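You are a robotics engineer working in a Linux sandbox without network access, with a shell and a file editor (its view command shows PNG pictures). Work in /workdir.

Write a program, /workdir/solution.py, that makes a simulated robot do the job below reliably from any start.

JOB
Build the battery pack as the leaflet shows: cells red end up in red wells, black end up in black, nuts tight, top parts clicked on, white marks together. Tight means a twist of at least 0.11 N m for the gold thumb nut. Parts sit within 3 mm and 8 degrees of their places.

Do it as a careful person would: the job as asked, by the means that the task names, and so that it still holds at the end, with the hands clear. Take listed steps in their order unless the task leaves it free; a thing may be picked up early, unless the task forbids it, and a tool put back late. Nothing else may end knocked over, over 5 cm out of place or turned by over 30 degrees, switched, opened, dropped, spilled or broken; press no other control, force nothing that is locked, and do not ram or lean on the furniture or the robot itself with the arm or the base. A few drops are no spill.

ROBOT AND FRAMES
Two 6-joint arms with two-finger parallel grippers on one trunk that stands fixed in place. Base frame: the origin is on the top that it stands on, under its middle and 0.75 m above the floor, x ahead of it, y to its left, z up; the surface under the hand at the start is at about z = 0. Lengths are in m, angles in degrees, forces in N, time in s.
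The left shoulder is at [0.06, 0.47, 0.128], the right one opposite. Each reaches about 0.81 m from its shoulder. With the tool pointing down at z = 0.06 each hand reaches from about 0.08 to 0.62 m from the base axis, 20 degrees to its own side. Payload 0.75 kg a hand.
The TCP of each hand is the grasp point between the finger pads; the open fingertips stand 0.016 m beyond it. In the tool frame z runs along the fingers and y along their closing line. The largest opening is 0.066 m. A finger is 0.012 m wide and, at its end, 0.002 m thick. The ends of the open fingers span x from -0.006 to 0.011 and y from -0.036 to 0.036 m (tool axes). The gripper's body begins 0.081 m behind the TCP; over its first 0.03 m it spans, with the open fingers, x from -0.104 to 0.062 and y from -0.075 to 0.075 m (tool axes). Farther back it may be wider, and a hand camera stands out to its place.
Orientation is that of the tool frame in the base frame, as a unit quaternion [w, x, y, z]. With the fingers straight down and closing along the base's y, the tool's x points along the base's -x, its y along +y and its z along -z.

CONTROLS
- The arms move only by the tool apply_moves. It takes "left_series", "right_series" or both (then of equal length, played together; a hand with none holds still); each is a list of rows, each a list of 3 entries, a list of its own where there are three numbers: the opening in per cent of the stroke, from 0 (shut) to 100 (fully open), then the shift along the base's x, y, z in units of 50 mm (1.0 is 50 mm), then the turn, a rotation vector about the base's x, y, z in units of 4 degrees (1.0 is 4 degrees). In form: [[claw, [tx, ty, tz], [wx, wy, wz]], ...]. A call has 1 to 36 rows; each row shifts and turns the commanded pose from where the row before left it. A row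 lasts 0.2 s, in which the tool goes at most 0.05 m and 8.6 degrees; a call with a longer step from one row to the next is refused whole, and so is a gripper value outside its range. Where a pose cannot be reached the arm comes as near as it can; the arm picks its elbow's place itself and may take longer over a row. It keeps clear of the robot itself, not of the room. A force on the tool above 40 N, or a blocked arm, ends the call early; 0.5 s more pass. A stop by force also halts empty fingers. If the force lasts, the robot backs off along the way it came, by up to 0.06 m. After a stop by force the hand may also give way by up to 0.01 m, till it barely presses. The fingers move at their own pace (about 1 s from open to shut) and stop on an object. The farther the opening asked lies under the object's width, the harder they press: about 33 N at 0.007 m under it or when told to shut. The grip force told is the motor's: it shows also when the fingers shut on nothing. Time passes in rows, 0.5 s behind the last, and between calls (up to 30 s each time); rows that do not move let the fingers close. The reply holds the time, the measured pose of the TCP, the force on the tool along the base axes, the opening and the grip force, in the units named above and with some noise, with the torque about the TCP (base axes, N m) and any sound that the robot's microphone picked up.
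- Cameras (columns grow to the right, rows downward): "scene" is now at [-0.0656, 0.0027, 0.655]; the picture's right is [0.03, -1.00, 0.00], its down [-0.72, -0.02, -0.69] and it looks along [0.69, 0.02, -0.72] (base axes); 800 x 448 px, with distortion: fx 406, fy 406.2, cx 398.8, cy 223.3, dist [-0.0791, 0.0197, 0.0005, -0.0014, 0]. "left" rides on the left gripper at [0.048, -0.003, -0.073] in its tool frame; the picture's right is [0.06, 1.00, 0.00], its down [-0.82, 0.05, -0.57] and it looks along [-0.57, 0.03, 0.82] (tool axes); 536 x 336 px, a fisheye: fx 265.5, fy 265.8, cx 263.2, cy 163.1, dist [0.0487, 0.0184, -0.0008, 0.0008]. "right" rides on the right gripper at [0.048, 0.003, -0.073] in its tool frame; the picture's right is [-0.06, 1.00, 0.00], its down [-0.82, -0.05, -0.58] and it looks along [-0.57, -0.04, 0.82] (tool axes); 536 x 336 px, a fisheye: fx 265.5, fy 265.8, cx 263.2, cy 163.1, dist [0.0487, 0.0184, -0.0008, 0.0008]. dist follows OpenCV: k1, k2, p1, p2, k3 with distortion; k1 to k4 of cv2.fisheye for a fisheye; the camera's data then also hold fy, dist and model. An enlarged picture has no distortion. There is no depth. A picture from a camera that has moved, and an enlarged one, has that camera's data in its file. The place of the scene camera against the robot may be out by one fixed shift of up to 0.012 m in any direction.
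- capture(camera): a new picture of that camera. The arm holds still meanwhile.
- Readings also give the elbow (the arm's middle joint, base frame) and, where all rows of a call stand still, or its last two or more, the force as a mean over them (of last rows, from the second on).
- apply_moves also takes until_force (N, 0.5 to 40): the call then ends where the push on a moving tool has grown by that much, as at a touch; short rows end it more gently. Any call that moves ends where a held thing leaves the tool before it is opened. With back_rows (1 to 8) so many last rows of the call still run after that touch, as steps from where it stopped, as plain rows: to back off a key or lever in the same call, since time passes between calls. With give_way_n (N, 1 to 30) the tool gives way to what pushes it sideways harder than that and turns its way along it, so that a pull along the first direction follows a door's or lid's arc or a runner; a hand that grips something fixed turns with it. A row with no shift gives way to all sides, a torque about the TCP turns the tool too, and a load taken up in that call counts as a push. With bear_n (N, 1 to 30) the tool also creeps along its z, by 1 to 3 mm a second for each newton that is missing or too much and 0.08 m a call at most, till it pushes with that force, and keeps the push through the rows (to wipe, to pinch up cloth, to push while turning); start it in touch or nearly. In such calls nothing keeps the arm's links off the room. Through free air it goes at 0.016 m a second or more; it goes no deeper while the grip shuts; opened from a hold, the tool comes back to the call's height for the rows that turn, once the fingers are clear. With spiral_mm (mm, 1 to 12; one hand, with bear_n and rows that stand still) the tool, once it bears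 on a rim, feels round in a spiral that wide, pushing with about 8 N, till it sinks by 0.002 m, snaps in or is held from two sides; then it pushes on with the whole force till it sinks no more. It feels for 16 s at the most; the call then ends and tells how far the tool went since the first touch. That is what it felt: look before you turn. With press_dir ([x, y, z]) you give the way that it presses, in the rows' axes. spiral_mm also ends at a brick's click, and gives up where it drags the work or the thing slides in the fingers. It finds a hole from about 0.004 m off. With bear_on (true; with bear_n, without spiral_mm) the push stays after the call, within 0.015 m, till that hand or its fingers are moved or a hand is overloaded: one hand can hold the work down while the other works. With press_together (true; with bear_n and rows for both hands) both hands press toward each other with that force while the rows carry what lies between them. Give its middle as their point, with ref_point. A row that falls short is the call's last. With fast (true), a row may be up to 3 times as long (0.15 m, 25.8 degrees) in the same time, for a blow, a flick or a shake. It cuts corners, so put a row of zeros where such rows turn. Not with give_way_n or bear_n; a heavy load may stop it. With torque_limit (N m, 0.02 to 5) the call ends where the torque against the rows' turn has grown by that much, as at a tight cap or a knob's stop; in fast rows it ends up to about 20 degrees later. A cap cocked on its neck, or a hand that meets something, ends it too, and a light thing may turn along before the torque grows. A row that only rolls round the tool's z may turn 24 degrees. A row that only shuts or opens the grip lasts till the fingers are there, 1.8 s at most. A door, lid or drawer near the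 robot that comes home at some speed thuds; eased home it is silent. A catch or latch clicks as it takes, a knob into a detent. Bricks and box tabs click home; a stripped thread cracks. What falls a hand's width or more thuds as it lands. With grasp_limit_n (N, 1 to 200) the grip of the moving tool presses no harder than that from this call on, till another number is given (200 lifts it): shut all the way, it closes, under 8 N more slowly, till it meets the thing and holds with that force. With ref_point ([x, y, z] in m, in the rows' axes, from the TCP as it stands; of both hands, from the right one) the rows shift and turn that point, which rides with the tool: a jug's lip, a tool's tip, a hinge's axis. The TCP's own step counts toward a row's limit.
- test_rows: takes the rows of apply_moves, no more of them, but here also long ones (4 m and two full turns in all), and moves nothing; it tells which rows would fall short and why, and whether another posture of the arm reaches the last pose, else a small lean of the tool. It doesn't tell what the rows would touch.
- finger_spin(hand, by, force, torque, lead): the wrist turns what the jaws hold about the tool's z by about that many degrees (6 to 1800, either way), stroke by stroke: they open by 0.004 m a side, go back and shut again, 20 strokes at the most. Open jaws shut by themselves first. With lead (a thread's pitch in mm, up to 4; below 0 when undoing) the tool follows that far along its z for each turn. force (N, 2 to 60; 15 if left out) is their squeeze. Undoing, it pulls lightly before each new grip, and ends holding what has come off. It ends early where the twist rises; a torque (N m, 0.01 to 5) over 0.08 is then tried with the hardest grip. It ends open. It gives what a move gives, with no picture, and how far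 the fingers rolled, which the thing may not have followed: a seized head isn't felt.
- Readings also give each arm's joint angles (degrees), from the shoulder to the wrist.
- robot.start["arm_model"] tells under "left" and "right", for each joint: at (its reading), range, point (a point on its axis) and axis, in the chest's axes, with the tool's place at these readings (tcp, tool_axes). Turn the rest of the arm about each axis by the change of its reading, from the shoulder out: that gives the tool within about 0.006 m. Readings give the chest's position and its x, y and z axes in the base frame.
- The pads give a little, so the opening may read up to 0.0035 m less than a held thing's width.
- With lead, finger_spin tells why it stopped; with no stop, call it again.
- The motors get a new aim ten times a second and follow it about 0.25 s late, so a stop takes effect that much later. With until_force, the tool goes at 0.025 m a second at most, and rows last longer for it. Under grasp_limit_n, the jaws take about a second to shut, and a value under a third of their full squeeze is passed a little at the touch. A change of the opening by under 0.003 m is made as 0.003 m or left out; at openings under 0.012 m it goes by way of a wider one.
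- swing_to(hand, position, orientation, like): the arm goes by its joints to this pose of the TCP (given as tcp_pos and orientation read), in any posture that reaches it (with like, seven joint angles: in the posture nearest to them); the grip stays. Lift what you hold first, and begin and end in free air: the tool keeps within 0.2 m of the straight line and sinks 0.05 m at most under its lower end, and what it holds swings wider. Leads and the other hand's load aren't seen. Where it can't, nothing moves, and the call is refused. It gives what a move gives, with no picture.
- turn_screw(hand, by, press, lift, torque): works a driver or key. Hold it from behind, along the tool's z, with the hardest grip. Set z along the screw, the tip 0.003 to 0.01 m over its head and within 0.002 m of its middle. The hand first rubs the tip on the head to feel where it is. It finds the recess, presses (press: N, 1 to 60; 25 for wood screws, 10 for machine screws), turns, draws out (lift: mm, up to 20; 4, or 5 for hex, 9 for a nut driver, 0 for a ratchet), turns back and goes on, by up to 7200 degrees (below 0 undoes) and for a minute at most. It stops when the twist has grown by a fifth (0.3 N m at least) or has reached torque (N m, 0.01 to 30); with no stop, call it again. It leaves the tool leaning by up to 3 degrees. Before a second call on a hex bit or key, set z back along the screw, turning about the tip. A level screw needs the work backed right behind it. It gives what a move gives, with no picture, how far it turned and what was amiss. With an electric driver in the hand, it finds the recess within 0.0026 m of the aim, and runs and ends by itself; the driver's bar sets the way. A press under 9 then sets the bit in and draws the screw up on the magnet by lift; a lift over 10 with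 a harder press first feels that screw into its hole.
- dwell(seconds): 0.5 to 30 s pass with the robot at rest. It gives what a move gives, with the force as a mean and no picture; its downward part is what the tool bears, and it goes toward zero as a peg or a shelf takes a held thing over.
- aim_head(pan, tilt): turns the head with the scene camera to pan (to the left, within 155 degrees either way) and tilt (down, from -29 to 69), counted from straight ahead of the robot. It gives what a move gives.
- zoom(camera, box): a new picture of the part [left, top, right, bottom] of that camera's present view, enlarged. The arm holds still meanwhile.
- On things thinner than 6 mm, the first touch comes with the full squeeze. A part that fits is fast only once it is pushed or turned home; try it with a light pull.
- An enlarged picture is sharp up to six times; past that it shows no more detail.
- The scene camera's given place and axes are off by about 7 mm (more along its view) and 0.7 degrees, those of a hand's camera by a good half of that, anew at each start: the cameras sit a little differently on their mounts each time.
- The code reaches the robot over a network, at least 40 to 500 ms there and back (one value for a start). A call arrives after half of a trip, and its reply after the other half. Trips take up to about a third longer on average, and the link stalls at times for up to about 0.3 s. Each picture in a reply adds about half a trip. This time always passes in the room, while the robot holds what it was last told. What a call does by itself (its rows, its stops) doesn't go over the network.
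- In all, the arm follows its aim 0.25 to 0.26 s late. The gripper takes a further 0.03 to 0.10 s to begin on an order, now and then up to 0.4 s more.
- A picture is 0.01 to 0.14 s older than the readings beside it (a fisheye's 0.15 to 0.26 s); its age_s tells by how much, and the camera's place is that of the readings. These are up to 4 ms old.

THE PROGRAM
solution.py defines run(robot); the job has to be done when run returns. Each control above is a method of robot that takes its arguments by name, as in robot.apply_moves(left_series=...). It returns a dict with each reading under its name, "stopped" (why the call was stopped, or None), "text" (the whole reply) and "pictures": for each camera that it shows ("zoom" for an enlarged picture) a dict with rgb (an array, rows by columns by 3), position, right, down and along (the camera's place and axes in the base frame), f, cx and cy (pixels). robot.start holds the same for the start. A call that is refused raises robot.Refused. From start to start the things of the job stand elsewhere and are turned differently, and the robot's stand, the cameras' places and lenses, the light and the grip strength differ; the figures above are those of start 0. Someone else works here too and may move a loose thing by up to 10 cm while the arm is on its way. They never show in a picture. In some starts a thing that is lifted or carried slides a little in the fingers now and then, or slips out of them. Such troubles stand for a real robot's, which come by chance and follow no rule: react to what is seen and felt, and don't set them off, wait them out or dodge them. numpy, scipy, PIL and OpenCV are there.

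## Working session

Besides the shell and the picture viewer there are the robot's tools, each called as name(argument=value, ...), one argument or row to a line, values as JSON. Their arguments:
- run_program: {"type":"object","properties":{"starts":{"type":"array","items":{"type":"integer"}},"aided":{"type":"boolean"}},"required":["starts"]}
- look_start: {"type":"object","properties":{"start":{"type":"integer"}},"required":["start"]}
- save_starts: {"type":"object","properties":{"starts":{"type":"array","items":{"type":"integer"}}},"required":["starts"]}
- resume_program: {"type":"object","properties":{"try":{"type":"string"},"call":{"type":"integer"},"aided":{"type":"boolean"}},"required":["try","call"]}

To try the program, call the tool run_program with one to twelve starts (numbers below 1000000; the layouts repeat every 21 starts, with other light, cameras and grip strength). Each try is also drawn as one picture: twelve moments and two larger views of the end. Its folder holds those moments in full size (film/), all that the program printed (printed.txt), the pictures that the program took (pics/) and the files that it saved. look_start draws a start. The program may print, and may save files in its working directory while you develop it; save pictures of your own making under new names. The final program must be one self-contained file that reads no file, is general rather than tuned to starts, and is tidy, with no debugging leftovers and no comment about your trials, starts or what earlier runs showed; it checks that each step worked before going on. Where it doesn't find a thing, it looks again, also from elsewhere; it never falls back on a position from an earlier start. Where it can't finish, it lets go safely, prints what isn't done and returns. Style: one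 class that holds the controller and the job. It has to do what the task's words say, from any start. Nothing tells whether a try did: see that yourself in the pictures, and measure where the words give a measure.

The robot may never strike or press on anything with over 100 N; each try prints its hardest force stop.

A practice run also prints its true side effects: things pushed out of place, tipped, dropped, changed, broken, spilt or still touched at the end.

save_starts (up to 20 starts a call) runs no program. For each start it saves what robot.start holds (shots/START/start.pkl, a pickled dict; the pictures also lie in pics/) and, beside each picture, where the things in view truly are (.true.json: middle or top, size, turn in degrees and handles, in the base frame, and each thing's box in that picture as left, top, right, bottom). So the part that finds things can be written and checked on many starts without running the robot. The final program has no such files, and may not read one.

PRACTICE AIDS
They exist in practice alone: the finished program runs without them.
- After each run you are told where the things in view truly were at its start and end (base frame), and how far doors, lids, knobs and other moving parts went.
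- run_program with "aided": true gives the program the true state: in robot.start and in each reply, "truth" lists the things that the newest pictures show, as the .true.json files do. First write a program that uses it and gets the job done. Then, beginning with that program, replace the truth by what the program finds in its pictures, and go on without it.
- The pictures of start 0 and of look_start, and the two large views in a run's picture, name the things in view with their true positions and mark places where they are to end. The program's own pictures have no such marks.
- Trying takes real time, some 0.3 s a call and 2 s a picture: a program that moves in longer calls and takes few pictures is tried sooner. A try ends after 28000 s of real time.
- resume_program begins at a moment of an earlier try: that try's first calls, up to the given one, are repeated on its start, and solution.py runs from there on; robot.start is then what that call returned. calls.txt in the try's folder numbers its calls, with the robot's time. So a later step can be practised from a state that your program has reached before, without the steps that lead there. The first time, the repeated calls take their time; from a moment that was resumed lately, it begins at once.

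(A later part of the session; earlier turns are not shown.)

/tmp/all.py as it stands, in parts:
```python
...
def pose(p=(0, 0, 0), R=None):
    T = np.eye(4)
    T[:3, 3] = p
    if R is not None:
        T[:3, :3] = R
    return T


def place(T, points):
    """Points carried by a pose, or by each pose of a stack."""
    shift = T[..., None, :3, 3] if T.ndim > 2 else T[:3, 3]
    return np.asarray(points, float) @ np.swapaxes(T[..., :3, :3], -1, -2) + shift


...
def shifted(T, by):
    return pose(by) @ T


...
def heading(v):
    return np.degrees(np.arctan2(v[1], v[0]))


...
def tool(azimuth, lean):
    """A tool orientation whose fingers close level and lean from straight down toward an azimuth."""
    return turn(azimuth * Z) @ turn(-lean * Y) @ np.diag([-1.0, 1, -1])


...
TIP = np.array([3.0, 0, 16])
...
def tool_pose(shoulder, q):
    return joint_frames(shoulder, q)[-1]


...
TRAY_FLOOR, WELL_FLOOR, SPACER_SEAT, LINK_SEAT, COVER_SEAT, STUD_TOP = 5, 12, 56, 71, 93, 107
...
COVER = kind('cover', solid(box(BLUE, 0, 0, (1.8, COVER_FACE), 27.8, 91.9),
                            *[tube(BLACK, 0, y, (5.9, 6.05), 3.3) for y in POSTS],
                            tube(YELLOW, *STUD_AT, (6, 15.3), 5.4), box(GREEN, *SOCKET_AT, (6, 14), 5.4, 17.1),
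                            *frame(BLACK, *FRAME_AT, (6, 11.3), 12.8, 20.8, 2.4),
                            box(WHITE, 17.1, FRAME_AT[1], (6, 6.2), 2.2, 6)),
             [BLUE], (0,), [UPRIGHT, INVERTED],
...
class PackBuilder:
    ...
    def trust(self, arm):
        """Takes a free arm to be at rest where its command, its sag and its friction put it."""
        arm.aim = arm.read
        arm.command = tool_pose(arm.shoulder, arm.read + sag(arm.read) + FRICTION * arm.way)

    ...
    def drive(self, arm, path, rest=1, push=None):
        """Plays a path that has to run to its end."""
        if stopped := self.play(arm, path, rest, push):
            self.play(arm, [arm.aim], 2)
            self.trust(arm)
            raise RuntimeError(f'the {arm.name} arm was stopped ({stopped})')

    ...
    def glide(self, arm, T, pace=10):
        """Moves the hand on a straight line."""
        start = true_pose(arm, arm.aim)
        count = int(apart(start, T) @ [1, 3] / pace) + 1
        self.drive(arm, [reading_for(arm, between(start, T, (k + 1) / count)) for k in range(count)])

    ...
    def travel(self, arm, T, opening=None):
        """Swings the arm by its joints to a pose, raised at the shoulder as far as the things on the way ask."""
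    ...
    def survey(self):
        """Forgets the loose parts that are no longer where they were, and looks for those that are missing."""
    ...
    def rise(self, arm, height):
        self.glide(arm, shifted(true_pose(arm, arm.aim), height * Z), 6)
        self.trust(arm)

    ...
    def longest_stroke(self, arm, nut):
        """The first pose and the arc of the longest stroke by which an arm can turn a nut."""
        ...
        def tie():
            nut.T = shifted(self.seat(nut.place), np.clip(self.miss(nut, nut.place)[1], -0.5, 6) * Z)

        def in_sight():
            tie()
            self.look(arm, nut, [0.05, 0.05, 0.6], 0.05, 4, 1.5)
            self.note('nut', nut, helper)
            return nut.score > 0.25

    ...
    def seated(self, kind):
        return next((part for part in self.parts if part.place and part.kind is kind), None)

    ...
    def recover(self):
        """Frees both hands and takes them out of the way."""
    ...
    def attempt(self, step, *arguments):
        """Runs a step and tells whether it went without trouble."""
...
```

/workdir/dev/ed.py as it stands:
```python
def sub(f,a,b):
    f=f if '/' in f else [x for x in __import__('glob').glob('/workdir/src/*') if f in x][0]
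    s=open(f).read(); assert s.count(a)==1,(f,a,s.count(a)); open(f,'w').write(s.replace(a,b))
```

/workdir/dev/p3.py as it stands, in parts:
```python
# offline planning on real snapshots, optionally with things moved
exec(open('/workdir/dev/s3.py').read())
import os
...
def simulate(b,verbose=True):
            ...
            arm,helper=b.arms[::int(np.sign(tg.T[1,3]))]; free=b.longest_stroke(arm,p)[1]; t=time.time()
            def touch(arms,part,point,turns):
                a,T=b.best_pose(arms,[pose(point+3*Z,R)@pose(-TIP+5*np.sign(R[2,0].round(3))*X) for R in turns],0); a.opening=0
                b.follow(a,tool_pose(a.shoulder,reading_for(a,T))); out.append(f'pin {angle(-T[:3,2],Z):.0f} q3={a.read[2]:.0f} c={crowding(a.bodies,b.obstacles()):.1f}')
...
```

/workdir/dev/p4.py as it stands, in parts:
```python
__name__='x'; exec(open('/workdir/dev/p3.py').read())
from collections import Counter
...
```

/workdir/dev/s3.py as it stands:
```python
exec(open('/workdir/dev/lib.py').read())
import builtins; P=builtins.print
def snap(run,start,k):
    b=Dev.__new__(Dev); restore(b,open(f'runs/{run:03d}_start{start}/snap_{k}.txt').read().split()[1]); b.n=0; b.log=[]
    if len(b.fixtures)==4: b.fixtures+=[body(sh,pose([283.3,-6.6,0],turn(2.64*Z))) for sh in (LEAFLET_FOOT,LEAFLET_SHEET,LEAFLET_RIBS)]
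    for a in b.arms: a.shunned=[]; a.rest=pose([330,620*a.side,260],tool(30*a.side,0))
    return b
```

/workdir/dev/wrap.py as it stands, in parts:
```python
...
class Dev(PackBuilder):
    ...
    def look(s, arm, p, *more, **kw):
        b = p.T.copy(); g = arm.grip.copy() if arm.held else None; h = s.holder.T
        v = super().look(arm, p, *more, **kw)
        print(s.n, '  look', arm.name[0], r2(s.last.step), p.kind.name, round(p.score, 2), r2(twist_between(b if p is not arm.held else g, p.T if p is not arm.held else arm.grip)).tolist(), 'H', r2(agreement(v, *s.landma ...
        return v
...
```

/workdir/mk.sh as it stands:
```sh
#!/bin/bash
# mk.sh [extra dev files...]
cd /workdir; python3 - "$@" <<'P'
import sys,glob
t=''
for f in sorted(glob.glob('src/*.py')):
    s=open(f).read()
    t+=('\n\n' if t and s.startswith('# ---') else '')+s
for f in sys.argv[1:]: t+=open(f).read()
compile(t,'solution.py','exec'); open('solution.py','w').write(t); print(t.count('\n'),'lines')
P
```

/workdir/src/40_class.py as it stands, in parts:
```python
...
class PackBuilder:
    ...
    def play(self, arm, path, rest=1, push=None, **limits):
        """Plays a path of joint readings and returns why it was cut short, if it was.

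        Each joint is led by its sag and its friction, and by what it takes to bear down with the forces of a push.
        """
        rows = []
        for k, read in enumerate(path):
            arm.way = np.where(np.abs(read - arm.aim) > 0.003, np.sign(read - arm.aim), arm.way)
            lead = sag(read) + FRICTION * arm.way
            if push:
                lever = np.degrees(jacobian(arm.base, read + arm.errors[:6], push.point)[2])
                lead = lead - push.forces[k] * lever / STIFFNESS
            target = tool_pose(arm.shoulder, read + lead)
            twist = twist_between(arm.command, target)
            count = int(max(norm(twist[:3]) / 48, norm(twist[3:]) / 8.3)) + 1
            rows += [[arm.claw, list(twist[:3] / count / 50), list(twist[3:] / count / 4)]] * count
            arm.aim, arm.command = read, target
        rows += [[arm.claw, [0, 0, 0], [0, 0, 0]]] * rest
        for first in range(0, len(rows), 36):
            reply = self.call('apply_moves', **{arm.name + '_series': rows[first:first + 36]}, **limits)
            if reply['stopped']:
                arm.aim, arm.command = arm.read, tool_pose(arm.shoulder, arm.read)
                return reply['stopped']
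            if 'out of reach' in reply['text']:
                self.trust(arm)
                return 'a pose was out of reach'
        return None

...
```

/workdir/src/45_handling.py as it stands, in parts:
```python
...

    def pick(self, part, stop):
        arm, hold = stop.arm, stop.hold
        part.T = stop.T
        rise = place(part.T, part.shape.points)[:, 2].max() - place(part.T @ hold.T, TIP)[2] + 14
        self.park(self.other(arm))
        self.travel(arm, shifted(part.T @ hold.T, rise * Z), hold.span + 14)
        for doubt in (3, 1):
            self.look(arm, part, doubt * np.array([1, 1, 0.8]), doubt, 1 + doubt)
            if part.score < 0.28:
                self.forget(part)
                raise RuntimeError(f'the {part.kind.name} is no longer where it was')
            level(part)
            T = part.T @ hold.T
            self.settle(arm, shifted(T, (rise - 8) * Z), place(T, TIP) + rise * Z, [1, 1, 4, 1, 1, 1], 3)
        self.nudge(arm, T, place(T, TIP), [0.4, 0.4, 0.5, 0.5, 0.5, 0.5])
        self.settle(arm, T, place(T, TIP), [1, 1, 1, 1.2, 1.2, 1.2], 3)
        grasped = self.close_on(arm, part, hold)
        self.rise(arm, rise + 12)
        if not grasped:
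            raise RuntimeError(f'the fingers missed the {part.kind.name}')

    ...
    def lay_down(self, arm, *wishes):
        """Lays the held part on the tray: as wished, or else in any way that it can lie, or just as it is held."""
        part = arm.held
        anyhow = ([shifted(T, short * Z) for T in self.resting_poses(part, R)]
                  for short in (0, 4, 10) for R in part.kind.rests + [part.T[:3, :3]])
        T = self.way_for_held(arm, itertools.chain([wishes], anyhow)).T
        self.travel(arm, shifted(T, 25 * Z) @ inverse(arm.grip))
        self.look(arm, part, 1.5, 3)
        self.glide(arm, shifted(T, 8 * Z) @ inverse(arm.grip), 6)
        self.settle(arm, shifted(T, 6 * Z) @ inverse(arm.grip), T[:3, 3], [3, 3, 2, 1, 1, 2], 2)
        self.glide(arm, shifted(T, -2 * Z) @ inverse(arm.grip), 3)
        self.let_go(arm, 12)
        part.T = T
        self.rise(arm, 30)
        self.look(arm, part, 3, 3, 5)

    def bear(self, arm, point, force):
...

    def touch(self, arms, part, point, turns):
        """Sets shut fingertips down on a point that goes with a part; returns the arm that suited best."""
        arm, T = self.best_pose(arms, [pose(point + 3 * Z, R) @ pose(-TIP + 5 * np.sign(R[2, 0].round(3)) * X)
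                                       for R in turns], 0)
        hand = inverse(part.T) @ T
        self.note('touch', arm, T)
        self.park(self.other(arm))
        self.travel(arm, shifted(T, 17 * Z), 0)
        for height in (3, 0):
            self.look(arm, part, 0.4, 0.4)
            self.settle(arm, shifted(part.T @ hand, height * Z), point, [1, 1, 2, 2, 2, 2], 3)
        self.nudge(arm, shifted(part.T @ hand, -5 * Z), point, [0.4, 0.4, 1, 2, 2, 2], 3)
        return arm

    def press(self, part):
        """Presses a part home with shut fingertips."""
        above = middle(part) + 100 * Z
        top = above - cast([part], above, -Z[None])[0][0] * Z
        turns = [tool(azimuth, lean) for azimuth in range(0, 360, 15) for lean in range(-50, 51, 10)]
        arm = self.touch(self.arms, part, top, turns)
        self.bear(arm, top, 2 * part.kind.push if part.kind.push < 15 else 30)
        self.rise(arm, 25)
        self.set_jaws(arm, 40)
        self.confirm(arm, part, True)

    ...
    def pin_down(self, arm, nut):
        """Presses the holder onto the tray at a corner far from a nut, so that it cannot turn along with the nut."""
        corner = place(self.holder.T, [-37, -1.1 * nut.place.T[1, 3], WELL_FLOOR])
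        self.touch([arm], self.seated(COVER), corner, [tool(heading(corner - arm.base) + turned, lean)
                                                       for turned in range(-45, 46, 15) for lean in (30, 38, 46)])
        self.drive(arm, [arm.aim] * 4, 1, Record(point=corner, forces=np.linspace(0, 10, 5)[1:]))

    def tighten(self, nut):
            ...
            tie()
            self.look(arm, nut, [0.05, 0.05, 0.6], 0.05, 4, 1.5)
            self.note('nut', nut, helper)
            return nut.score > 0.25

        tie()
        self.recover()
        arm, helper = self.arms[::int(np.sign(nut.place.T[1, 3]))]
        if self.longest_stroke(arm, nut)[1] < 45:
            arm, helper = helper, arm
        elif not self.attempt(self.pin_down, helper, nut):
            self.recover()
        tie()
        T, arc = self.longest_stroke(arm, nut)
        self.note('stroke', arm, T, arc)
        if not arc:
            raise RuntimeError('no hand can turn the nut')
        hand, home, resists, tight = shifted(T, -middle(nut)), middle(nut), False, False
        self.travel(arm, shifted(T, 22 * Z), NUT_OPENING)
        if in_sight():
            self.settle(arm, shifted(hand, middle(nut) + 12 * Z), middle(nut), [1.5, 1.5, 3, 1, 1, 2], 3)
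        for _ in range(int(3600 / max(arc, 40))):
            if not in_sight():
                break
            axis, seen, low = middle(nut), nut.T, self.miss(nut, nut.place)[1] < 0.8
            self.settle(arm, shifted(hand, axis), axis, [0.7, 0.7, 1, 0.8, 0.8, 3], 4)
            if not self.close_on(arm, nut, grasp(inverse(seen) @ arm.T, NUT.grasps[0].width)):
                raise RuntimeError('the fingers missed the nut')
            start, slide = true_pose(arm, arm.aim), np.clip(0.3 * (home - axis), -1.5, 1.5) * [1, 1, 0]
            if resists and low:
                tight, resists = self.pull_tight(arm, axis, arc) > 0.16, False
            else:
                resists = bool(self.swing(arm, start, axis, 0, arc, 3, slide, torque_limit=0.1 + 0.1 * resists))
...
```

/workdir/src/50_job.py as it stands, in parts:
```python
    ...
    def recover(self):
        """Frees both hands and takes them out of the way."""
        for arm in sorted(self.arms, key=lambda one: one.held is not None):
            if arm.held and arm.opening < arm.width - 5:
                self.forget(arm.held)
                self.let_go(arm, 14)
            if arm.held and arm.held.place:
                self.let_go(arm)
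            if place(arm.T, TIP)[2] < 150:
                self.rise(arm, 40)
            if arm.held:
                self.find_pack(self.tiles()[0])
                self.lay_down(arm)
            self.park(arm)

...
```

resume_program(
  try="025_start33",
  call=575,
)

```text
start 33: the program ran to its end; ended at 2562 s after 735 calls; force stops 0; side effects: none; picture: runs/026_start33/film.png
truly, at the start (base frame, m): pack cell middle [0.575, -0.102, 0.038], turned 179.0 degrees; pack cell middle [0.575, -0.195, 0.038], turned 90.0 degrees; pack cell middle [0.554, -0.292, 0.038], turned -170.0 degrees; pack cell middle [0.397, 0.048, 0.038], turned -123.0 degrees; pack cell middle [0.515, -0.195, 0.038], turned 90.0 degrees; pack cell middle [0.513, -0.339, 0.038], turned 76.0 degrees; cell spacer frame middle [0.415, -0.22, 0.022], turned 90.0 degrees; cell link middle [0.383, 0.096, 0.016], turned -101.0 degrees; cell link middle [0.61, 0.16, 0.016], turned -1.0 degrees; cell link middle [0.565, 0.31, 0.016], turned 90.0 degrees; pack cover middle [0.421, 0.406, 0.02], turned 86.0 degrees; gold thumb nut middle [0.622, 0.462, 0.007], turned 74.0 degrees; balance module middle [0.383, -0.026, 0.011], turned 79.0 degrees; green plug-in fuse middle [0.519, 0.391, 0.01], turned -37.0 degrees; yellow dust cap middle [0.507, 0.336, 0.013], turned -2.0 degrees; battery pack leaflet middle [0.213, 0.095, 0.133], turned 85.0 degrees
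truly, at the end (base frame, m): pack cell middle [0.508, -0.048, 0.05], turned 90.0 degrees; pack cell middle [0.542, -0.011, 0.05], turned -79.0 degrees; pack cell middle [0.51, 0.028, 0.05], turned 98.0 degrees; pack cell middle [0.509, -0.01, 0.05], turned -17.0 degrees; cell spacer frame middle [0.526, -0.01, 0.066], turned -92.0 degrees; cell link middle [0.525, -0.048, 0.087], turned -92.0 degrees; cell link middle [0.527, 0.028, 0.087], turned -91.0 degrees; cell link middle [0.526, -0.01, 0.087], turned 88.0 degrees; pack cover middle [0.526, -0.011, 0.106], turned 89.0 degrees; gold thumb nut middle [0.523, -0.088, 0.111], turned 10.0 degrees; gold thumb nut middle [0.528, 0.068, 0.111], turned -39.0 degrees; balance module middle [0.526, -0.038, 0.11], turned 89.0 degrees; green plug-in fuse middle [0.515, 0.006, 0.119], turned 89.0 degrees; yellow dust cap middle [0.539, 0.029, 0.112], turned 28.0 degrees
Trouble: the holder has moved.
Trouble: the holder has moved.
Trouble: the holder has moved.
Trouble: no clear way for the left arm.
The pack is built.
```

```bash
cd /workdir && cat runs/026_start33/dev.txt | grep -v "  look " | sed -E 's/ +/ /g' | cut -c1-170 | head -150
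```

```text
575 ===== 11 a thumb nut cpu 1
578 tiles H [ 0.76 220. ] cel*:0.37/17 cel*:0.00/0 cel*:0.75/10 cel*:0.00/0 spa*:0.30/192 lin*:0.06/32 lin*:0.09/32 lin*:0.03/32 mod:0.86/89 cel*:0.60/13 cel*:0.00/0 cov*
578 plan 6.3 [('left', 20, 22, [-7, 42, 67, 20, 64, -75]), ('left', 20, 22, [-41, 29, 71, 5, 61, -14])]
602 looked [ 0.3 0.01 16.62] [ 0.1 -0.17 -0.42] F [-0.9, 1.3, 3.8] open 20.5
604 feel [ 0.94 -0.66 6.86] [0.19 0.39 0.52] F [-1.4, 1.9, 5.0] open 20.5
605 feel [0.56 0.01 4.84] [0.33 0.61 0.78] F [-8.0, 7.8, -1.8] open 20.5
607 looked [0.04 0.07 4.41] [ 0.06 -1. 0.72] F [-8.0, 7.8, -1.8] open 20.5
613 miss [0.12 4.3 0.3 ] holder [-1.22 1.48 1.03]
616 tiles H [ 0.76 214. ] cel*:0.42/17 cel*:0.00/0 cel*:0.77/11 cel*:0.00/0 spa*:0.29/189 lin*:0.03/29 lin*:0.09/30 lin*:0.03/31 mod:0.69/89 cel*:0.27/13 cel*:0.00/0 cov*
620 touch right 30 [46. 32. 86. -0. 32. 0.]
629 stroke left 30 157.5 [-51. 43. 48. 30. 89. -90.]
632 nut [0.02 4.5 0. ] holder [-1.52 1.41 0.85] helper [0.47 1.02 2.83] [-1.8, -1.5, 15.2]
636 nut [0. 4.65 0. ] holder [-1.67 1.4 0.9 ] helper [0.47 1.02 2.83] [-0.7, -1.8, 15.1]
647 nut [0. 4.29 0. ] holder [-1.65 1.51 0.85] helper [0.56 0.91 2.61] [-0.2, -1.1, 15.0]
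655 nut [0. 3.92 0. ] holder [-1.55 1.62 0.72] helper [0.56 1.11 2.62] [-0.3, -0.2, 15.2]
663 nut [0. 3.64 0. ] holder [-1.36 1.61 0.59] helper [0.46 1.12 2.62] [-0.2, -0.2, 15.3]
672 nut [0. 3.3 0. ] holder [-1.4 1.73 0.71] helper [0.46 1.22 2.62] [1.0, -1.1, 15.1]
682 nut [0. 2.89 0. ] holder [-1.23 1.71 0.56] helper [0.36 1.32 2.62] [0.0, -0.3, 14.7]
693 nut [0. 2.55 0. ] holder [-1.18 1.73 0.4 ] helper [0.26 1.42 2.62] [-0.1, 0.3, 15.3]
704 nut [0. 2.15 0. ] holder [-1.51 2.02 0.62] helper [-0.05 1.81 2.82] [1.1, -0.4, 14.9]
715 nut [0. 1.92 0. ] holder [-1.87 2.19 0.73] helper [-0.15 1.92 2.82] [0.2, -0.3, 15.1]
723 nut [0. 1.51 0. ] holder [-1.64 2.08 0.56] helper [-0.15 1.82 2.83] [0.2, 0.9, 15.0]
734 nut [0. 1.1 0. ] holder [-1.71 2.18 0.6 ] helper [-0.15 1.92 2.82] [0.7, 0.4, 15.0]
742 nut [0.01 0.71 0. ] holder [-1.61 2.18 0.5 ] helper [-0.25 2.02 2.83] [0.5, -0.2, 15.1]
753 nut [0. 0.35 0. ] holder [-1.55 2.24 0.38] helper [-0.36 2.12 2.82] [-0.4, 0.0, 15.8]
762 nut [0. 0.09 0. ] holder [-1.45 2.18 0.31] helper [-0.36 2.12 2.82] [1.0, -0.4, 14.7]
765 STOPPED stopped in row 8 (left hand): the torque grew by the amount asked; the commanded pose is now the measured one
770 nut [ 0. -0.02 0. ] holder [-1.4 2.58 0.34] helper [-0.26 2.3 2.9 ] [-0.4, 0.0, 0.4]
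776 twist 0.0 lag [-0.09 0.09 -0.1 -0.17 -0.18 -0.07]
777 twist 0.081 lag [-0.01 0.08 -0.09 -0.27 -0.36 0.76]
778 twist 0.114 lag [ 0.08 0.16 -0.38 -0.54 -0.4 1.15]
779 twist 0.155 lag [ 0.03 0.04 -0.48 -0.21 -0.15 0.94]
780 twist 0.125 lag [-0.01 0.2 -0.67 -0.55 -0.44 0.97]
781 twist 0.071 lag [-0.38 0.08 -0.77 -0.2 -0.11 0.68]
782 twist -0.043 lag [-0.66 0.04 -0.87 -0.13 -0.11 0.77]
783 twist 0.066 lag [-0.86 0.3 -0.79 -0.25 -0.06 0.72]
784 twist 0.108 lag [-1.18 0.45 -0.91 -0.44 -0.02 0.89]
785 twist 0.143 lag [-1.51 0.31 -0.92 -0.36 -0. 1.04]
786 twist 0.153 lag [-1.56 -0.83 -1.05 -0.16 0.17 1.1 ]
787 twist 0.131 lag [-1.82 -0.77 -0.98 -0.11 0.29 0.89]
788 twist 0.106 lag [-2.3 -1.72 -1.21 -0.01 0.39 0.58]
789 twist 0.074 lag [-2.8 -1.67 -1.15 -0.18 0.22 0.78]
794 nut [ 0. -0.06 0. ] holder [-5.44 1.27 -1.43] helper [-0.46 2.52 2.93] [-0.8, 0.3, 0.1]
798 STOPPED stopped in row 3 (left hand): the torque grew by the amount asked; the commanded pose is now the measured one
803 nut [ 0. -0.03 0. ] holder [-8.39 1.3 -3.65] helper [-0.26 2.52 3.02] [-0.1, -0.5, 0.0]
807 twist 0.0 lag [ 0. -0. -0.1 0.06 -0.09 -0.12]
808 twist 0.157 lag [ 0.18 0.43 -0.29 -0.27 -0.22 0.53]
809 twist 0.203 lag [ 0.24 0.46 -0.48 -0.31 -0.36 1. ]
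810 twist 0.24 lag [ 0.39 0.59 -0.58 -0.42 -0.27 1.5 ]
Trouble: the holder has moved.
823 tiles H [ 0.03 212. ] cel*:0.00/19 cel*:0.00/0 cel*:0.00/11 cel*:0.00/0 spa*:0.01/199 lin*:0.02/39 lin*:0.00/31 lin*:0.00/32 mod:0.51/89 cel*:0.00/14 cel*:0.00/0 cov*
823 touch right 30 [44. 32. 85. 0. 33. 0.]
832 stroke left 35 150.0 [-53. 41. 53. 35. 83. -88.]
835 nut [ 0.01 -0.15 0. ] holder [ 7.86 -10.26 8.11] helper [-0.42 -1.69 1.17] [0.4, 0.9, 14.5]
839 nut [ 0. -0.2 0. ] holder [ 7.66 -10.31 8.16] helper [-0.42 -1.69 1.17] [0.2, 0.7, 14.6]
845 STOPPED stopped in row 3 (left hand): the torque grew by the amount asked; the commanded pose is now the measured one
850 nut [ 0. -0.15 0. ] holder [ 8.31 -10.32 8. ] helper [-0.42 -1.69 1.38] [0.3, -0.3, -0.3]
854 twist 0.0 lag [ 0. -0.1 -0.1 -0.03 -0.01 0.11]
855 twist 0.265 lag [ 0.17 0.09 -0.2 -0.51 -0.29 0.92]
856 twist 0.216 lag [ 0.13 -0.01 -0.32 -0.44 -0.22 0.61]
862 miss [ 0.08 -0.14 0.22] holder [ 11.55 -10.51 10.3 ]
862 ===== 12 a thumb nut cpu 91
865 tiles H [ 0.73 188. ] cel*:0.47/17 cel*:0.00/0 cel*:0.73/9 cel*:0.00/0 spa*:0.30/162 lin*:0.21/31 lin*:0.22/35 lin*:0.09/33 mod:0.48/89 cel*:0.40/13 cel*:0.00/0 cov*:
866 plan 6.6 [('right', 30, 22, [11, 32, 88, 27, 38, -52]), ('right', 30, 22, [39, 35, 63, 10, 54, -20])]
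893 looked [-0.35 0.72 16.74] [-1.03 -0.41 0.85] F [0.2, 0.9, 3.3] open 20.8
897 feel [ 0.48 -0.33 6.74] [-0.68 -0.04 3.3 ] F [-16.0, -10.5, -3.0] open 20.8
898 feel [ 0.47 -0.23 6.44] [-0.68 -0.04 3.3 ] F [-16.4, -10.7, -2.8] open 20.8
900 looked [0.21 0.22 6.13] [-1.29 0.15 3.07] F [-16.4, -10.7, -2.8] open 20.8
906 miss [0.43 4.38 0.29] holder [ 15.45 -10.77 12.53]
909 tiles H [ 0.72 202. ] cel*:0.44/16 cel*:0.00/0 cel*:0.69/11 cel*:0.00/0 spa*:0.22/199 lin*:0.00/29 lin*:0.00/28 lin*:0.03/32 mod:0.53/89 cel*:0.59/15 cel*:0.00/0 cov*
911 touch left 30 [-47. 27. 95. 18. 31. -32.]
Trouble: the holder has moved.
916 stroke right 40 105.0 [ 30. 46. 47. 38. 73. -72.]
Trouble: the holder has moved.
924 tiles H [ 0.06 196. ] cel*:0.00/19 cel*:0.00/0 cel*:0.00/11 cel*:0.00/0 spa*:0.03/194 lin*:0.03/34 lin*:0.00/30 lin*:0.00/29 mod:0.51/89 cel*:0.00/14 cel*:0.00/0 cov*
924 touch left 30 [-48. 28. 92. 17. 32. -31.]
Trouble: no clear way for the left arm.
924 stroke right 40 105.0 [ 29. 45. 47. 38. 74. -73.]
927 nut [0.01 4.78 0. ] holder [ 18.18 -20.56 13.29] helper [-2.2 -0.9 1.1] [1.3, 1.1, 0.8]
932 nut [0.01 4.71 0.01] holder [ 18.05 -20.62 13.47] helper [-2.3 -1. 1.3] [1.5, 0.4, 0.1]
943 nut [0. 4.27 0.01] holder [ 18.47 -21.78 12.56] helper [-2.9 -1.2 1.7] [1.0, 0.4, -0.6]
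951 nut [0. 3.97 0. ] holder [ 19.22 -22.18 12.43] helper [-3. -1.3 1.9] [0.9, 0.2, 0.0]
960 nut [0. 3.76 0.01] holder [ 19.11 -22.23 12.33] helper [-3. -1.3 2. ] [-0.4, 0.3, -0.1]
971 nut [0.01 3.49 0.01] holder [ 19.53 -24.53 10.57] helper [-3.1 -1.3 2.1] [0.5, 0.3, -1.0]
980 nut [0.01 3.1 0. ] holder [ 20.77 -25.57 9.28] helper [-3.1 -1.3 2.2] [0.4, 0.2, -0.5]
991 nut [0.01 2.97 0. ] holder [ 21.14 -25.81 9.2 ] helper [-3.1 -1.3 2.2] [-0.5, -0.8, 0.0]
1000 nut [0.01 2.62 0. ] holder [ 21.4 -25.81 9.35] helper [-3.1 -1.3 2.2] [0.5, 0.1, 0.1]
1009 nut [0.01 2.39 0. ] holder [ 21.75 -25.8 9.49] helper [-3.1 -1.3 2.2] [0.3, 0.1, 0.5]
1019 nut [0.01 2.21 0. ] holder [ 24.08 -26.84 8.62] helper [-3.1 -1.3 2.2] [0.3, 0.0, -0.5]
1028 nut [0. 2.02 0. ] holder [ 24.12 -26.82 8.74] helper [-3.1 -1.3 2.2] [0.2, 0.0, 0.2]
1036 nut [0. 1.79 0. ] holder [ 25.13 -27.31 8.54] helper [-3.1 -1.3 2.2] [-0.6, 0.0, -0.2]
1047 nut [0.01 1.47 0.01] holder [ 26.11 -29.65 6.61] helper [-3.1 -1.3 2.2] [-0.1, -0.1, 0.1]
1058 nut [0. 1.28 0. ] holder [ 27.1 -30.34 6.06] helper [-3.1 -1.3 2.2] [-0.4, -0.3, -0.3]
1067 nut [0.01 1.15 0. ] holder [ 27.67 -30.5 5.67] helper [-3.1 -1.3 2.2] [-0.6, 0.3, 0.1]
1076 nut [0.01 0.93 0. ] holder [ 29.92 -31.74 3.86] helper [-3.1 -1.3 2.2] [0.2, -0.4, -0.1]
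1087 nut [0. 0.5 0. ] holder [ 30.58 -32.11 3.82] helper [-3.1 -1.3 2.2] [0.3, 0.5, 0.5]
1098 nut [0.01 0.32 0. ] holder [ 32.75 -34.01 2.36] helper [-3.1 -1.3 2.2] [-0.3, 0.1, 0.1]
1109 nut [0.03 0.02 0. ] holder [ 32.98 -35.03 1.82] helper [-3.1 -1.3 2.2] [-0.7, -0.1, 0.2]
1118 nut [ 0.01 -0.18 0. ] holder [ 33.77 -36.18 0.44] helper [-3.1 -1.3 2.2] [0.0, -0.1, -0.2]
1126 nut [ 0.01 -0.29 0. ] holder [ 37.64 -38.82 -2.51] helper [-3.1 -1.3 2.2] [-0.2, 0.3, 0.2]
1132 STOPPED stopped in row 7 (right hand): the torque grew by the amount asked; the commanded pose is now the measured one
1137 nut [ 0.01 -0.26 0. ] holder [ 36.38 -40.37 -2.08] helper [-3.1 -1.3 2.2] [-0.2, -0.8, -0.1]
1143 twist 0.0 lag [-0.01 0. -0.03 0.09 0.06 0.11]
1144 twist 0.124 lag [-0.14 0.15 -0.19 0.24 -0.36 1.16]
1145 twist 0.114 lag [-0.05 -0.19 -0.27 0.07 -0.04 0.41]
1146 twist 0.103 lag [ 0.11 0.11 -0.24 0.21 -0.57 0.5 ]
1147 twist 0.154 lag [ 0.19 0.08 -0.33 0.34 -0.57 1. ]
1148 twist 0.352 lag [-0.01 -0.18 -0.56 -0.18 -0.53 1.31]
1154 miss [ 0.04 -0.31 0.1 ] holder [ 36.52 -40.54 -2.21]
1154 ===== 13 the balance module cpu 176
1157 tiles H [ 0.76 216. ] cel*:0.45/18 cel*:0.00/0 cel*:0.62/11 cel*:0.00/0 spa*:0.27/209 lin*:0.09/31 lin*:0.09/32 lin*:0.09/32 mod:0.45/89 cel*:0.44/14 cel*:0.00/0 cov
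1157 plan 8.2 [('right', 45, 25, [45, 28, 102, 68, 26, -91]), ('right', 45, 25, [31, 43, 55, 42, 62, -71])]
1178 looked [ 0.61 1.06 11.97] [ 1.39 0.53 -0.2 ] F [-4.7, -3.1, 0.9] open 23.9
1182 feel [ 0.37 -0.56 4.34] [0.72 1.04 0.97] F [-18.5, -10.7, -1.1] open 23.9
1183 feel [ 0.47 -0.17 4.41] [0.93 1.6 0.65] F [-10.1, -6.3, 2.3] open 23.9
1184 feel [ 0.53 -0.09 4.52] [1.11 1.63 0.59] F [-16.1, -9.6, 0.9] open 23.9
1185 feel [ 0.53 -0.14 4.51] [1. 1.73 0.53] F [-7.1, -6.2, 5.1] open 23.9
1186 feel [ 0.47 -0.16 4.55] [1.19 2.05 0.65] F [-8.6, -5.8, 3.7] open 23.9
1187 feel [0.54 0.2 4.46] [1.34 2.06 0.65] F [-13.5, -8.1, 1.0] open 23.9
1188 feel [0.68 0.08 4.38] [1.27 2.03 0.48] F [12.2, 5.0, 8.6] open 23.9
1189 feel [0.64 0.25 4.47] [1.45 2.01 0.56] F [-8.1, -6.7, 3.5] open 23.9
1190 feel [0.18 0.14 2.64] [1.23 2.15 0.61] F [-16.4, -9.5, -2.2] open 23.9
1192 looked [0.1 0.2 2.09] [-0.38 2.01 1.23] F [-16.4, -9.5, -2.2] open 23.9
1193 down [ 0.35 -0.59 1.35] [-0.01 -0.06 0.06] F [15.3, 5.4, 5.1] open 23.9
1194 bear [-0.05 -1.12 2.24 -0.09 0.02 0.09] [-5.91, -3.18, 6.03]
1195 bear [-0.16 -1.22 2. -0.03 0.04 0.27] [4.78, 2.73, 17.84]
1196 bear [-0.45 -1.43 2.01 -0.1 0.17 0.15] [-1.04, 1.74, 24.66]
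1197 pushed [ 0.33 -0.92 1.25] [-0.08 0.07 -0.07] F [-3.1, -6.2, 0.4] open 23.9
1199 looked [0.44 0.41 1.67] [-0.1 0.04 -0.08] F [-3.1, -6.2, 0.4] open 23.9
1203 miss [0.35 1.7 0.67] holder [ 36.76 -40.39 -2.18]
1206 tiles H [ 0.75 207. ] cel*:0.48/19 cel*:0.00/0 cel*:0.69/11 cel*:0.00/0 spa*:0.29/213 lin*:0.06/32 lin*:0.12/32 lin*:0.08/34 mod*:0.58/62 cel*:0.25/14 cel*:0.00/0 co
1206 touch right 40 [ 46. 34. 66. -15. 42. 24.]
1217 bear [-1.94 -1.86 1.85 -0.36 0.01 -0.19] [3.95, 3.45, 7.78]
1218 SOUND ['heard: snap']
1218 bear [-4.62 -3.77 0.67 -1.4 0.53 -0.31] [4.48, 4.41, 17.83]
1223 miss [0.07 0.86 0.57] holder [ 36.39 -40.74 -2.3 ]
1223 ===== 14 the fuse cpu 190
1226 tiles H [ 0.77 213. ] cel*:0.40/18 cel*:0.00/0 cel*:0.62/11 cel*:0.00/0 spa*:0.27/209 lin*:0.06/31 lin*:0.09/31 lin*:0.03/31 mod*:0.30/8 cel*:0.25/14 cel*:0.00/0 cov
1226 plan 14.8 [('left', 28, 28, [-23, 25, 100, 34, 53, 83]), ('left', 60, 28, [-59, 41, 64, 64, 54, -88])]
1246 looked [ 0.84 -0.26 16.09] [0.45 0.6 0.32] F [0.7, 0.3, 3.1] open 28.5
1250 feel [-0.31 0.35 10.1 ] [ 0.19 -0.25 0.62] F [2.4, -3.7, 3.4] open 28.5
1251 feel [-0.28 0.35 10.12] [ 0.19 -0.31 0.61] F [-4.6, 6.3, 1.8] open 28.5
1252 feel [0.04 0.04 9.98] [ 0.18 -0.57 0.61] F [-1.6, 1.6, 4.2] open 28.5
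1253 feel [-0.06 0.34 8.99] [ 0.59 -0.58 0.59] F [0.6, 1.4, 3.8] open 28.5
1254 feel [-0.06 0.34 8.89] [ 0.65 -0.57 0.49] F [-4.7, 9.0, 3.3] open 28.5
1255 feel [-0.04 0.19 8.65] [ 0.75 -0.84 0.54] F [-3.2, 4.4, 3.8] open 28.5
1256 feel [0.04 0.24 8.6 ] [ 0.78 -1. 0.7 ] F [-5.1, 9.3, 3.5] open 28.5
1257 feel [0.01 0.25 8.6 ] [ 1.03 -1.36 0.71] F [-5.8, 9.6, 4.1] open 28.5
1258 feel [-0.06 0.21 8.62] [ 1.13 -1.43 0.77] F [-2.2, 3.2, 3.5] open 28.5
1260 looked [0.38 0.17 7.32] [ 1.39 -2.25 0.83] F [-2.2, 3.2, 3.5] open 28.5
```

View /workdir/runs/026_start33/film.png

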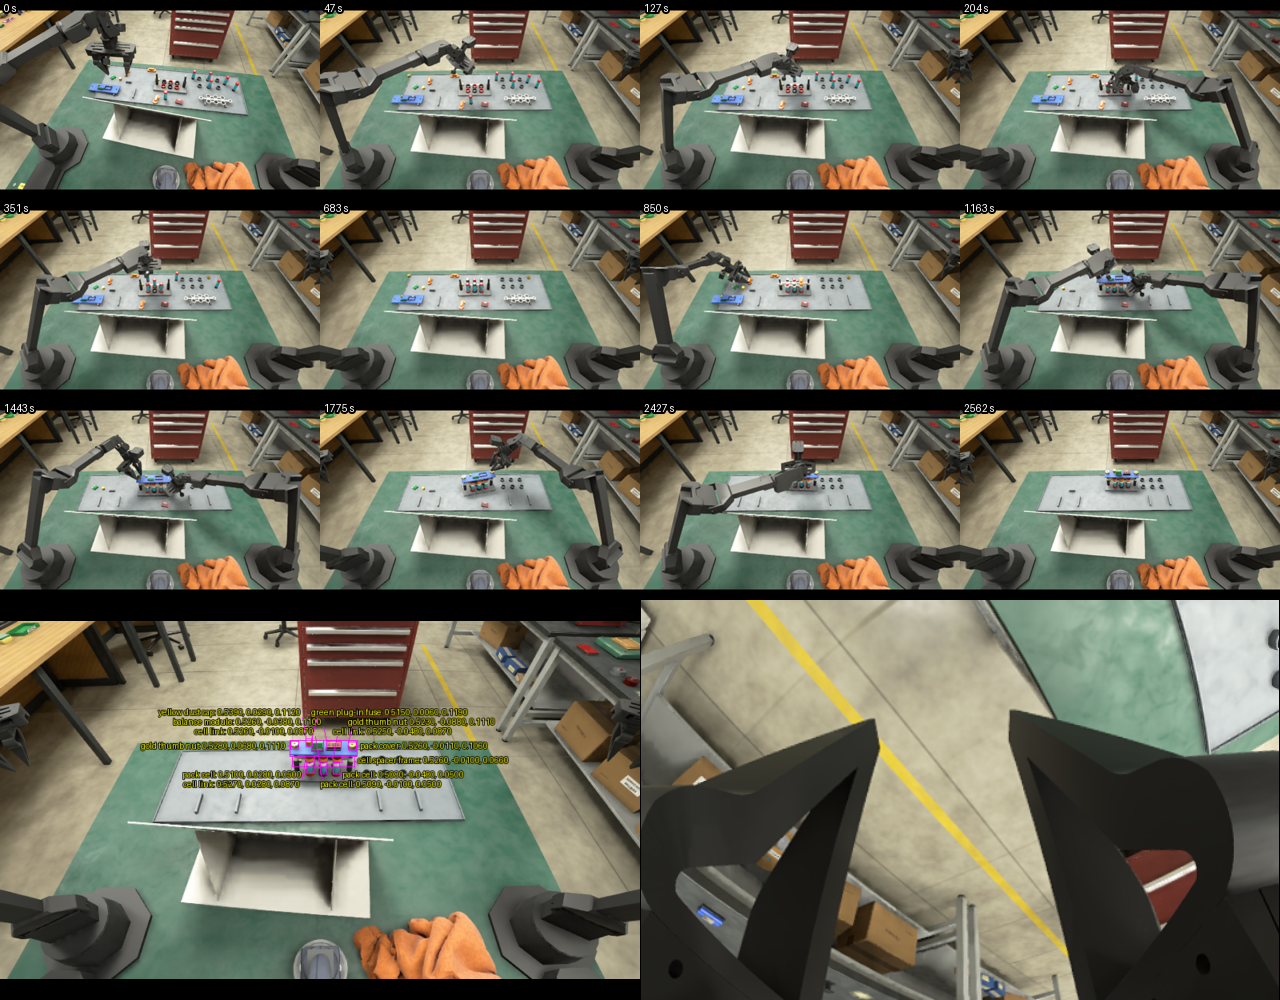

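```bash
cd /workdir && python3 - <<'P'
import sys; sys.path.append('/workdir/dev')
from ed import sub
H='45_handling'
sub('40_class','''                arm.aim, arm.command = arm.read, tool_pose(arm.shoulder, arm.read)
                return reply['stopped']
''','''                for one in self.arms:
                    one.aim, one.command = one.read, tool_pose(one.shoulder, one.read)
                return reply['stopped']
''')
sub(H,'''    def touch(self, arms, part, point, turns):
        """Sets shut fingertips down on a point that goes with a part; returns the arm that suited best."""
''','''    def touch(self, arms, part, point, turns, run_up):
        """Sets shut fingertips down on a point that goes with a part; returns the arm that suited best."""
''')
sub(H,'''        self.travel(arm, shifted(T, 17 * Z), 0)
        for height in (3, 0):
            self.look(arm, part, 0.4, 0.4)
''','''        self.travel(arm, shifted(T, 10 * Z) @ pose(-run_up * Z), 0)
        for height in (6, 1):
            self.look(arm, part, 0.4, 0.4)
            self.glide(arm, shifted(part.T @ hand, height * Z), 6)
''')
sub(H,"arm = self.touch(self.arms, part, top, turns)","arm = self.touch(self.arms, part, top, turns, 8)")
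sub(H,'''        """Presses the holder onto the tray at a corner far from a nut, so that it cannot turn along with the nut."""
        corner = place(self.holder.T, [-37, -1.1 * nut.place.T[1, 3], WELL_FLOOR])
        self.touch([arm], self.seated(COVER), corner, [tool(heading(corner - arm.base) + turned, lean)
                                                       for turned in range(-45, 46, 15) for lean in (30, 38, 46)])
        self.drive(arm, [arm.aim] * 4, 1, Record(point=corner, forces=np.linspace(0, 10, 5)[1:]))
''','''        """Sets fingertips on the corner of the holder that is far from a nut, to keep it from turning with the nut."""
        corner = place(self.holder.T, [-38, -1.1 * nut.place.T[1, 3], WELL_FLOOR])
        turns = [tool(heading(corner - arm.base) + turned, lean) for turned in range(-45, 46, 15) for lean in (36, 44)]
        self.touch([arm], self.seated(COVER), corner, turns, 60)
''')
sub(H,'''        if self.longest_stroke(arm, nut)[1] < 45:
            arm, helper = helper, arm
        elif not self.attempt(self.pin_down, helper, nut):
            self.recover()
        tie()
''','''        pinned = self.longest_stroke(arm, nut)[1] > 40 and self.attempt(self.pin_down, helper, nut)
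        if not pinned:
            self.recover()
            self.survey()
            arm, helper = sorted(self.arms, key=lambda one: -self.longest_stroke(one, nut)[1])
        tie()
''')
sub(H,'''            if not in_sight():
                break
''','''            if pinned:
                self.drive(helper, [helper.aim], 1, Record(point=place(helper.T, TIP), forces=[10]))
            if not in_sight():
                break
''')
sub(H,'''        self.rise(arm, 30)
        self.rise(helper, 30)
''','''        self.lift_off(arm)
        self.lift_off(helper)
''')
sub(H,'''    def pick(self, part, stop):''','''    def lift_off(self, arm):
        """Takes a hand up from its work; shut fingertips that lie lower than the cover are drawn back from its rim."""
        height = place(arm.T, TIP)[2]
        if height < COVER_SEAT and not (arm.claw or arm.held):
            self.rise(arm, 12)
            self.glide(arm, arm.T @ pose(-60 * Z), 8)
            self.trust(arm)
        elif height < 150:
            self.rise(arm, 35)

    def pick(self, part, stop):''')
sub('50_job','''            if place(arm.T, TIP)[2] < 150:
                self.rise(arm, 40)
''','''            self.lift_off(arm)
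''')
sub('/workdir/dev/p3.py',"def touch(arms,part,point,turns):","def touch(arms,part,point,turns,ru):")
P
./mk.sh dev/wrap.py dev/snap.py; cat runs/026_start33/dev.txt | grep -v "  look " | sed -E 's/ +/ /g' | cut -c1-170 | tail -n +151
```

```text
2118 lines
1261 down [1.61 0.14 6.7 ] [-0. -1.11 0.21] F [3.3, -9.4, 3.8] open 28.5
1262 bear [ 0.47 0.23 4.52 -0.16 -0.25 -0.15] [-4.19, 3.25, 11.08]
1263 SOUND ['heard: snap']
1263 bear [ 0.27 0.02 0.62 0.21 -0.16 -0.33] [-3.69, 5.82, 16.95]
1264 pushed [ 0.33 0.01 -0.13] [ 0.2 -0.19 -0.33] F [-2.6, 5.3, -0.8] open 28.5
1268 miss [ 0.21 -1.11 0.1 ] holder [ 36.42 -41.08 -2.26]
1268 ===== 15 the dust cap cpu 215
1271 tiles H [ 0.8 85. ] cel*:0.47/15 cel*:0.00/0 cel*:0.00/0 cel*:0.00/0 spa*:0.43/59 lin*:0.00/0 lin*:0.00/0 lin*:0.00/0 mod*:0.00/0 cel*:0.00/0 cel*:0.00/0 cov*:0.75/4
1271 plan 7.9 [('left', 40, 18, [0, 35, 87, -40, 74, 122]), ('left', 40, 18, [-35, 43, 53, -31, 57, 53])]
1291 looked [ 0.89 -0.4 15.75] [-0.03 -0.16 -1.35] F [-1.4, -0.1, 1.6] open 16.4
1295 feel [0.49 0.79 9.32] [ 0.38 0.37 -1.82] F [-16.6, 10.3, -2.0] open 16.4
1296 feel [0.31 0.12 9.63] [ 0.23 0.17 -2.35] F [-3.4, 2.5, 2.7] open 16.4
1297 feel [-0.02 -0.22 8.24] [ 0.14 0.24 -2.39] F [4.0, -3.2, 5.4] open 16.4
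1298 feel [-0.58 -0.05 6.51] [ 0.31 0.33 -2.67] F [-15.8, 9.3, -2.4] open 16.4
1300 looked [-0.28 0.21 5.92] [ 0.95 0.73 -2.66] F [-15.8, 9.3, -2.4] open 16.4
1301 down [ 0.14 -0.43 1.38] [-0.09 0.16 -0.23] F [10.6, -5.5, 3.1] open 16.4
1302 bear [-0.6 0.18 2.1 -0.19 0.14 0.03] [3.54, -4.12, 6.59]
1303 SOUND ['heard: snap']
1303 bear [-1.69 1.09 0.81 0.26 0.44 -0.48] [12.71, -10.58, 17.74]
1304 pushed [-1.87 1.13 -0.04] [0.03 0.34 0.23] F [-7.8, 5.4, -1.6] open 16.4
1308 miss [ 0.06 -0. 0.53] holder [ 36.16 -39.86 -1.91]
The pack is built.
calls 1310 cpu 244
```

resume_program(
  try="025_start33",
  call=575,
)

```text
start 33: the program ran to its end; ended at 3005 s after 906 calls; force stops 0; side effects: none; picture: runs/027_start33/film.png
truly, at the start (base frame, m): pack cell middle [0.575, -0.102, 0.038], turned 179.0 degrees; pack cell middle [0.575, -0.195, 0.038], turned 90.0 degrees; pack cell middle [0.554, -0.292, 0.038], turned -170.0 degrees; pack cell middle [0.397, 0.048, 0.038], turned -123.0 degrees; pack cell middle [0.515, -0.195, 0.038], turned 90.0 degrees; pack cell middle [0.513, -0.339, 0.038], turned 76.0 degrees; cell spacer frame middle [0.415, -0.22, 0.022], turned 90.0 degrees; cell link middle [0.383, 0.096, 0.016], turned -101.0 degrees; cell link middle [0.61, 0.16, 0.016], turned -1.0 degrees; cell link middle [0.565, 0.31, 0.016], turned 90.0 degrees; pack cover middle [0.421, 0.406, 0.02], turned 86.0 degrees; gold thumb nut middle [0.622, 0.462, 0.007], turned 74.0 degrees; balance module middle [0.383, -0.026, 0.011], turned 79.0 degrees; green plug-in fuse middle [0.519, 0.391, 0.01], turned -37.0 degrees; yellow dust cap middle [0.507, 0.336, 0.013], turned -2.0 degrees; battery pack leaflet middle [0.213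, 0.095, 0.133], turned 85.0 degrees
truly, at the end (base frame, m): pack cell middle [0.509, -0.008, 0.05], turned 138.0 degrees; pack cell middle [0.476, -0.009, 0.05], turned 94.0 degrees; pack cell middle [0.474, 0.067, 0.05], turned 100.0 degrees; pack cell middle [0.475, 0.029, 0.05], turned -13.0 degrees; cell spacer frame middle [0.491, 0.029, 0.066], turned -88.0 degrees; cell link middle [0.493, -0.008, 0.087], turned -88.0 degrees; cell link middle [0.49, 0.067, 0.087], turned -89.0 degrees; cell link middle [0.491, 0.029, 0.087], turned 92.0 degrees; pack cover middle [0.491, 0.029, 0.106], turned 92.0 degrees; gold thumb nut middle [0.494, -0.049, 0.111], turned 19.0 degrees; gold thumb nut middle [0.489, 0.107, 0.111], turned -27.0 degrees; balance module middle [0.492, 0.002, 0.11], turned 92.0 degrees; green plug-in fuse middle [0.477, 0.046, 0.122], turned 92.0 degrees; yellow dust cap middle [0.506, 0.336, 0.013], turned -1.0 degrees
Trouble: no way was found to bring a part to its place.
Trouble: no way was found to bring a part to its place.
Trouble: no way was found to bring a part to its place.
Trouble: no way was found to bring a part to its place.
Trouble: no way was found to bring a part to its place.
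Trouble: no way was found to bring a part to its place.
Trouble: no way was found to bring a part to its place.
Trouble: no way was found to bring a part to its place.
Trouble: no way was found to bring a part to its place.
Trouble: no way was found to bring a part to its place.
Not done: the fuse, the dust cap.
```

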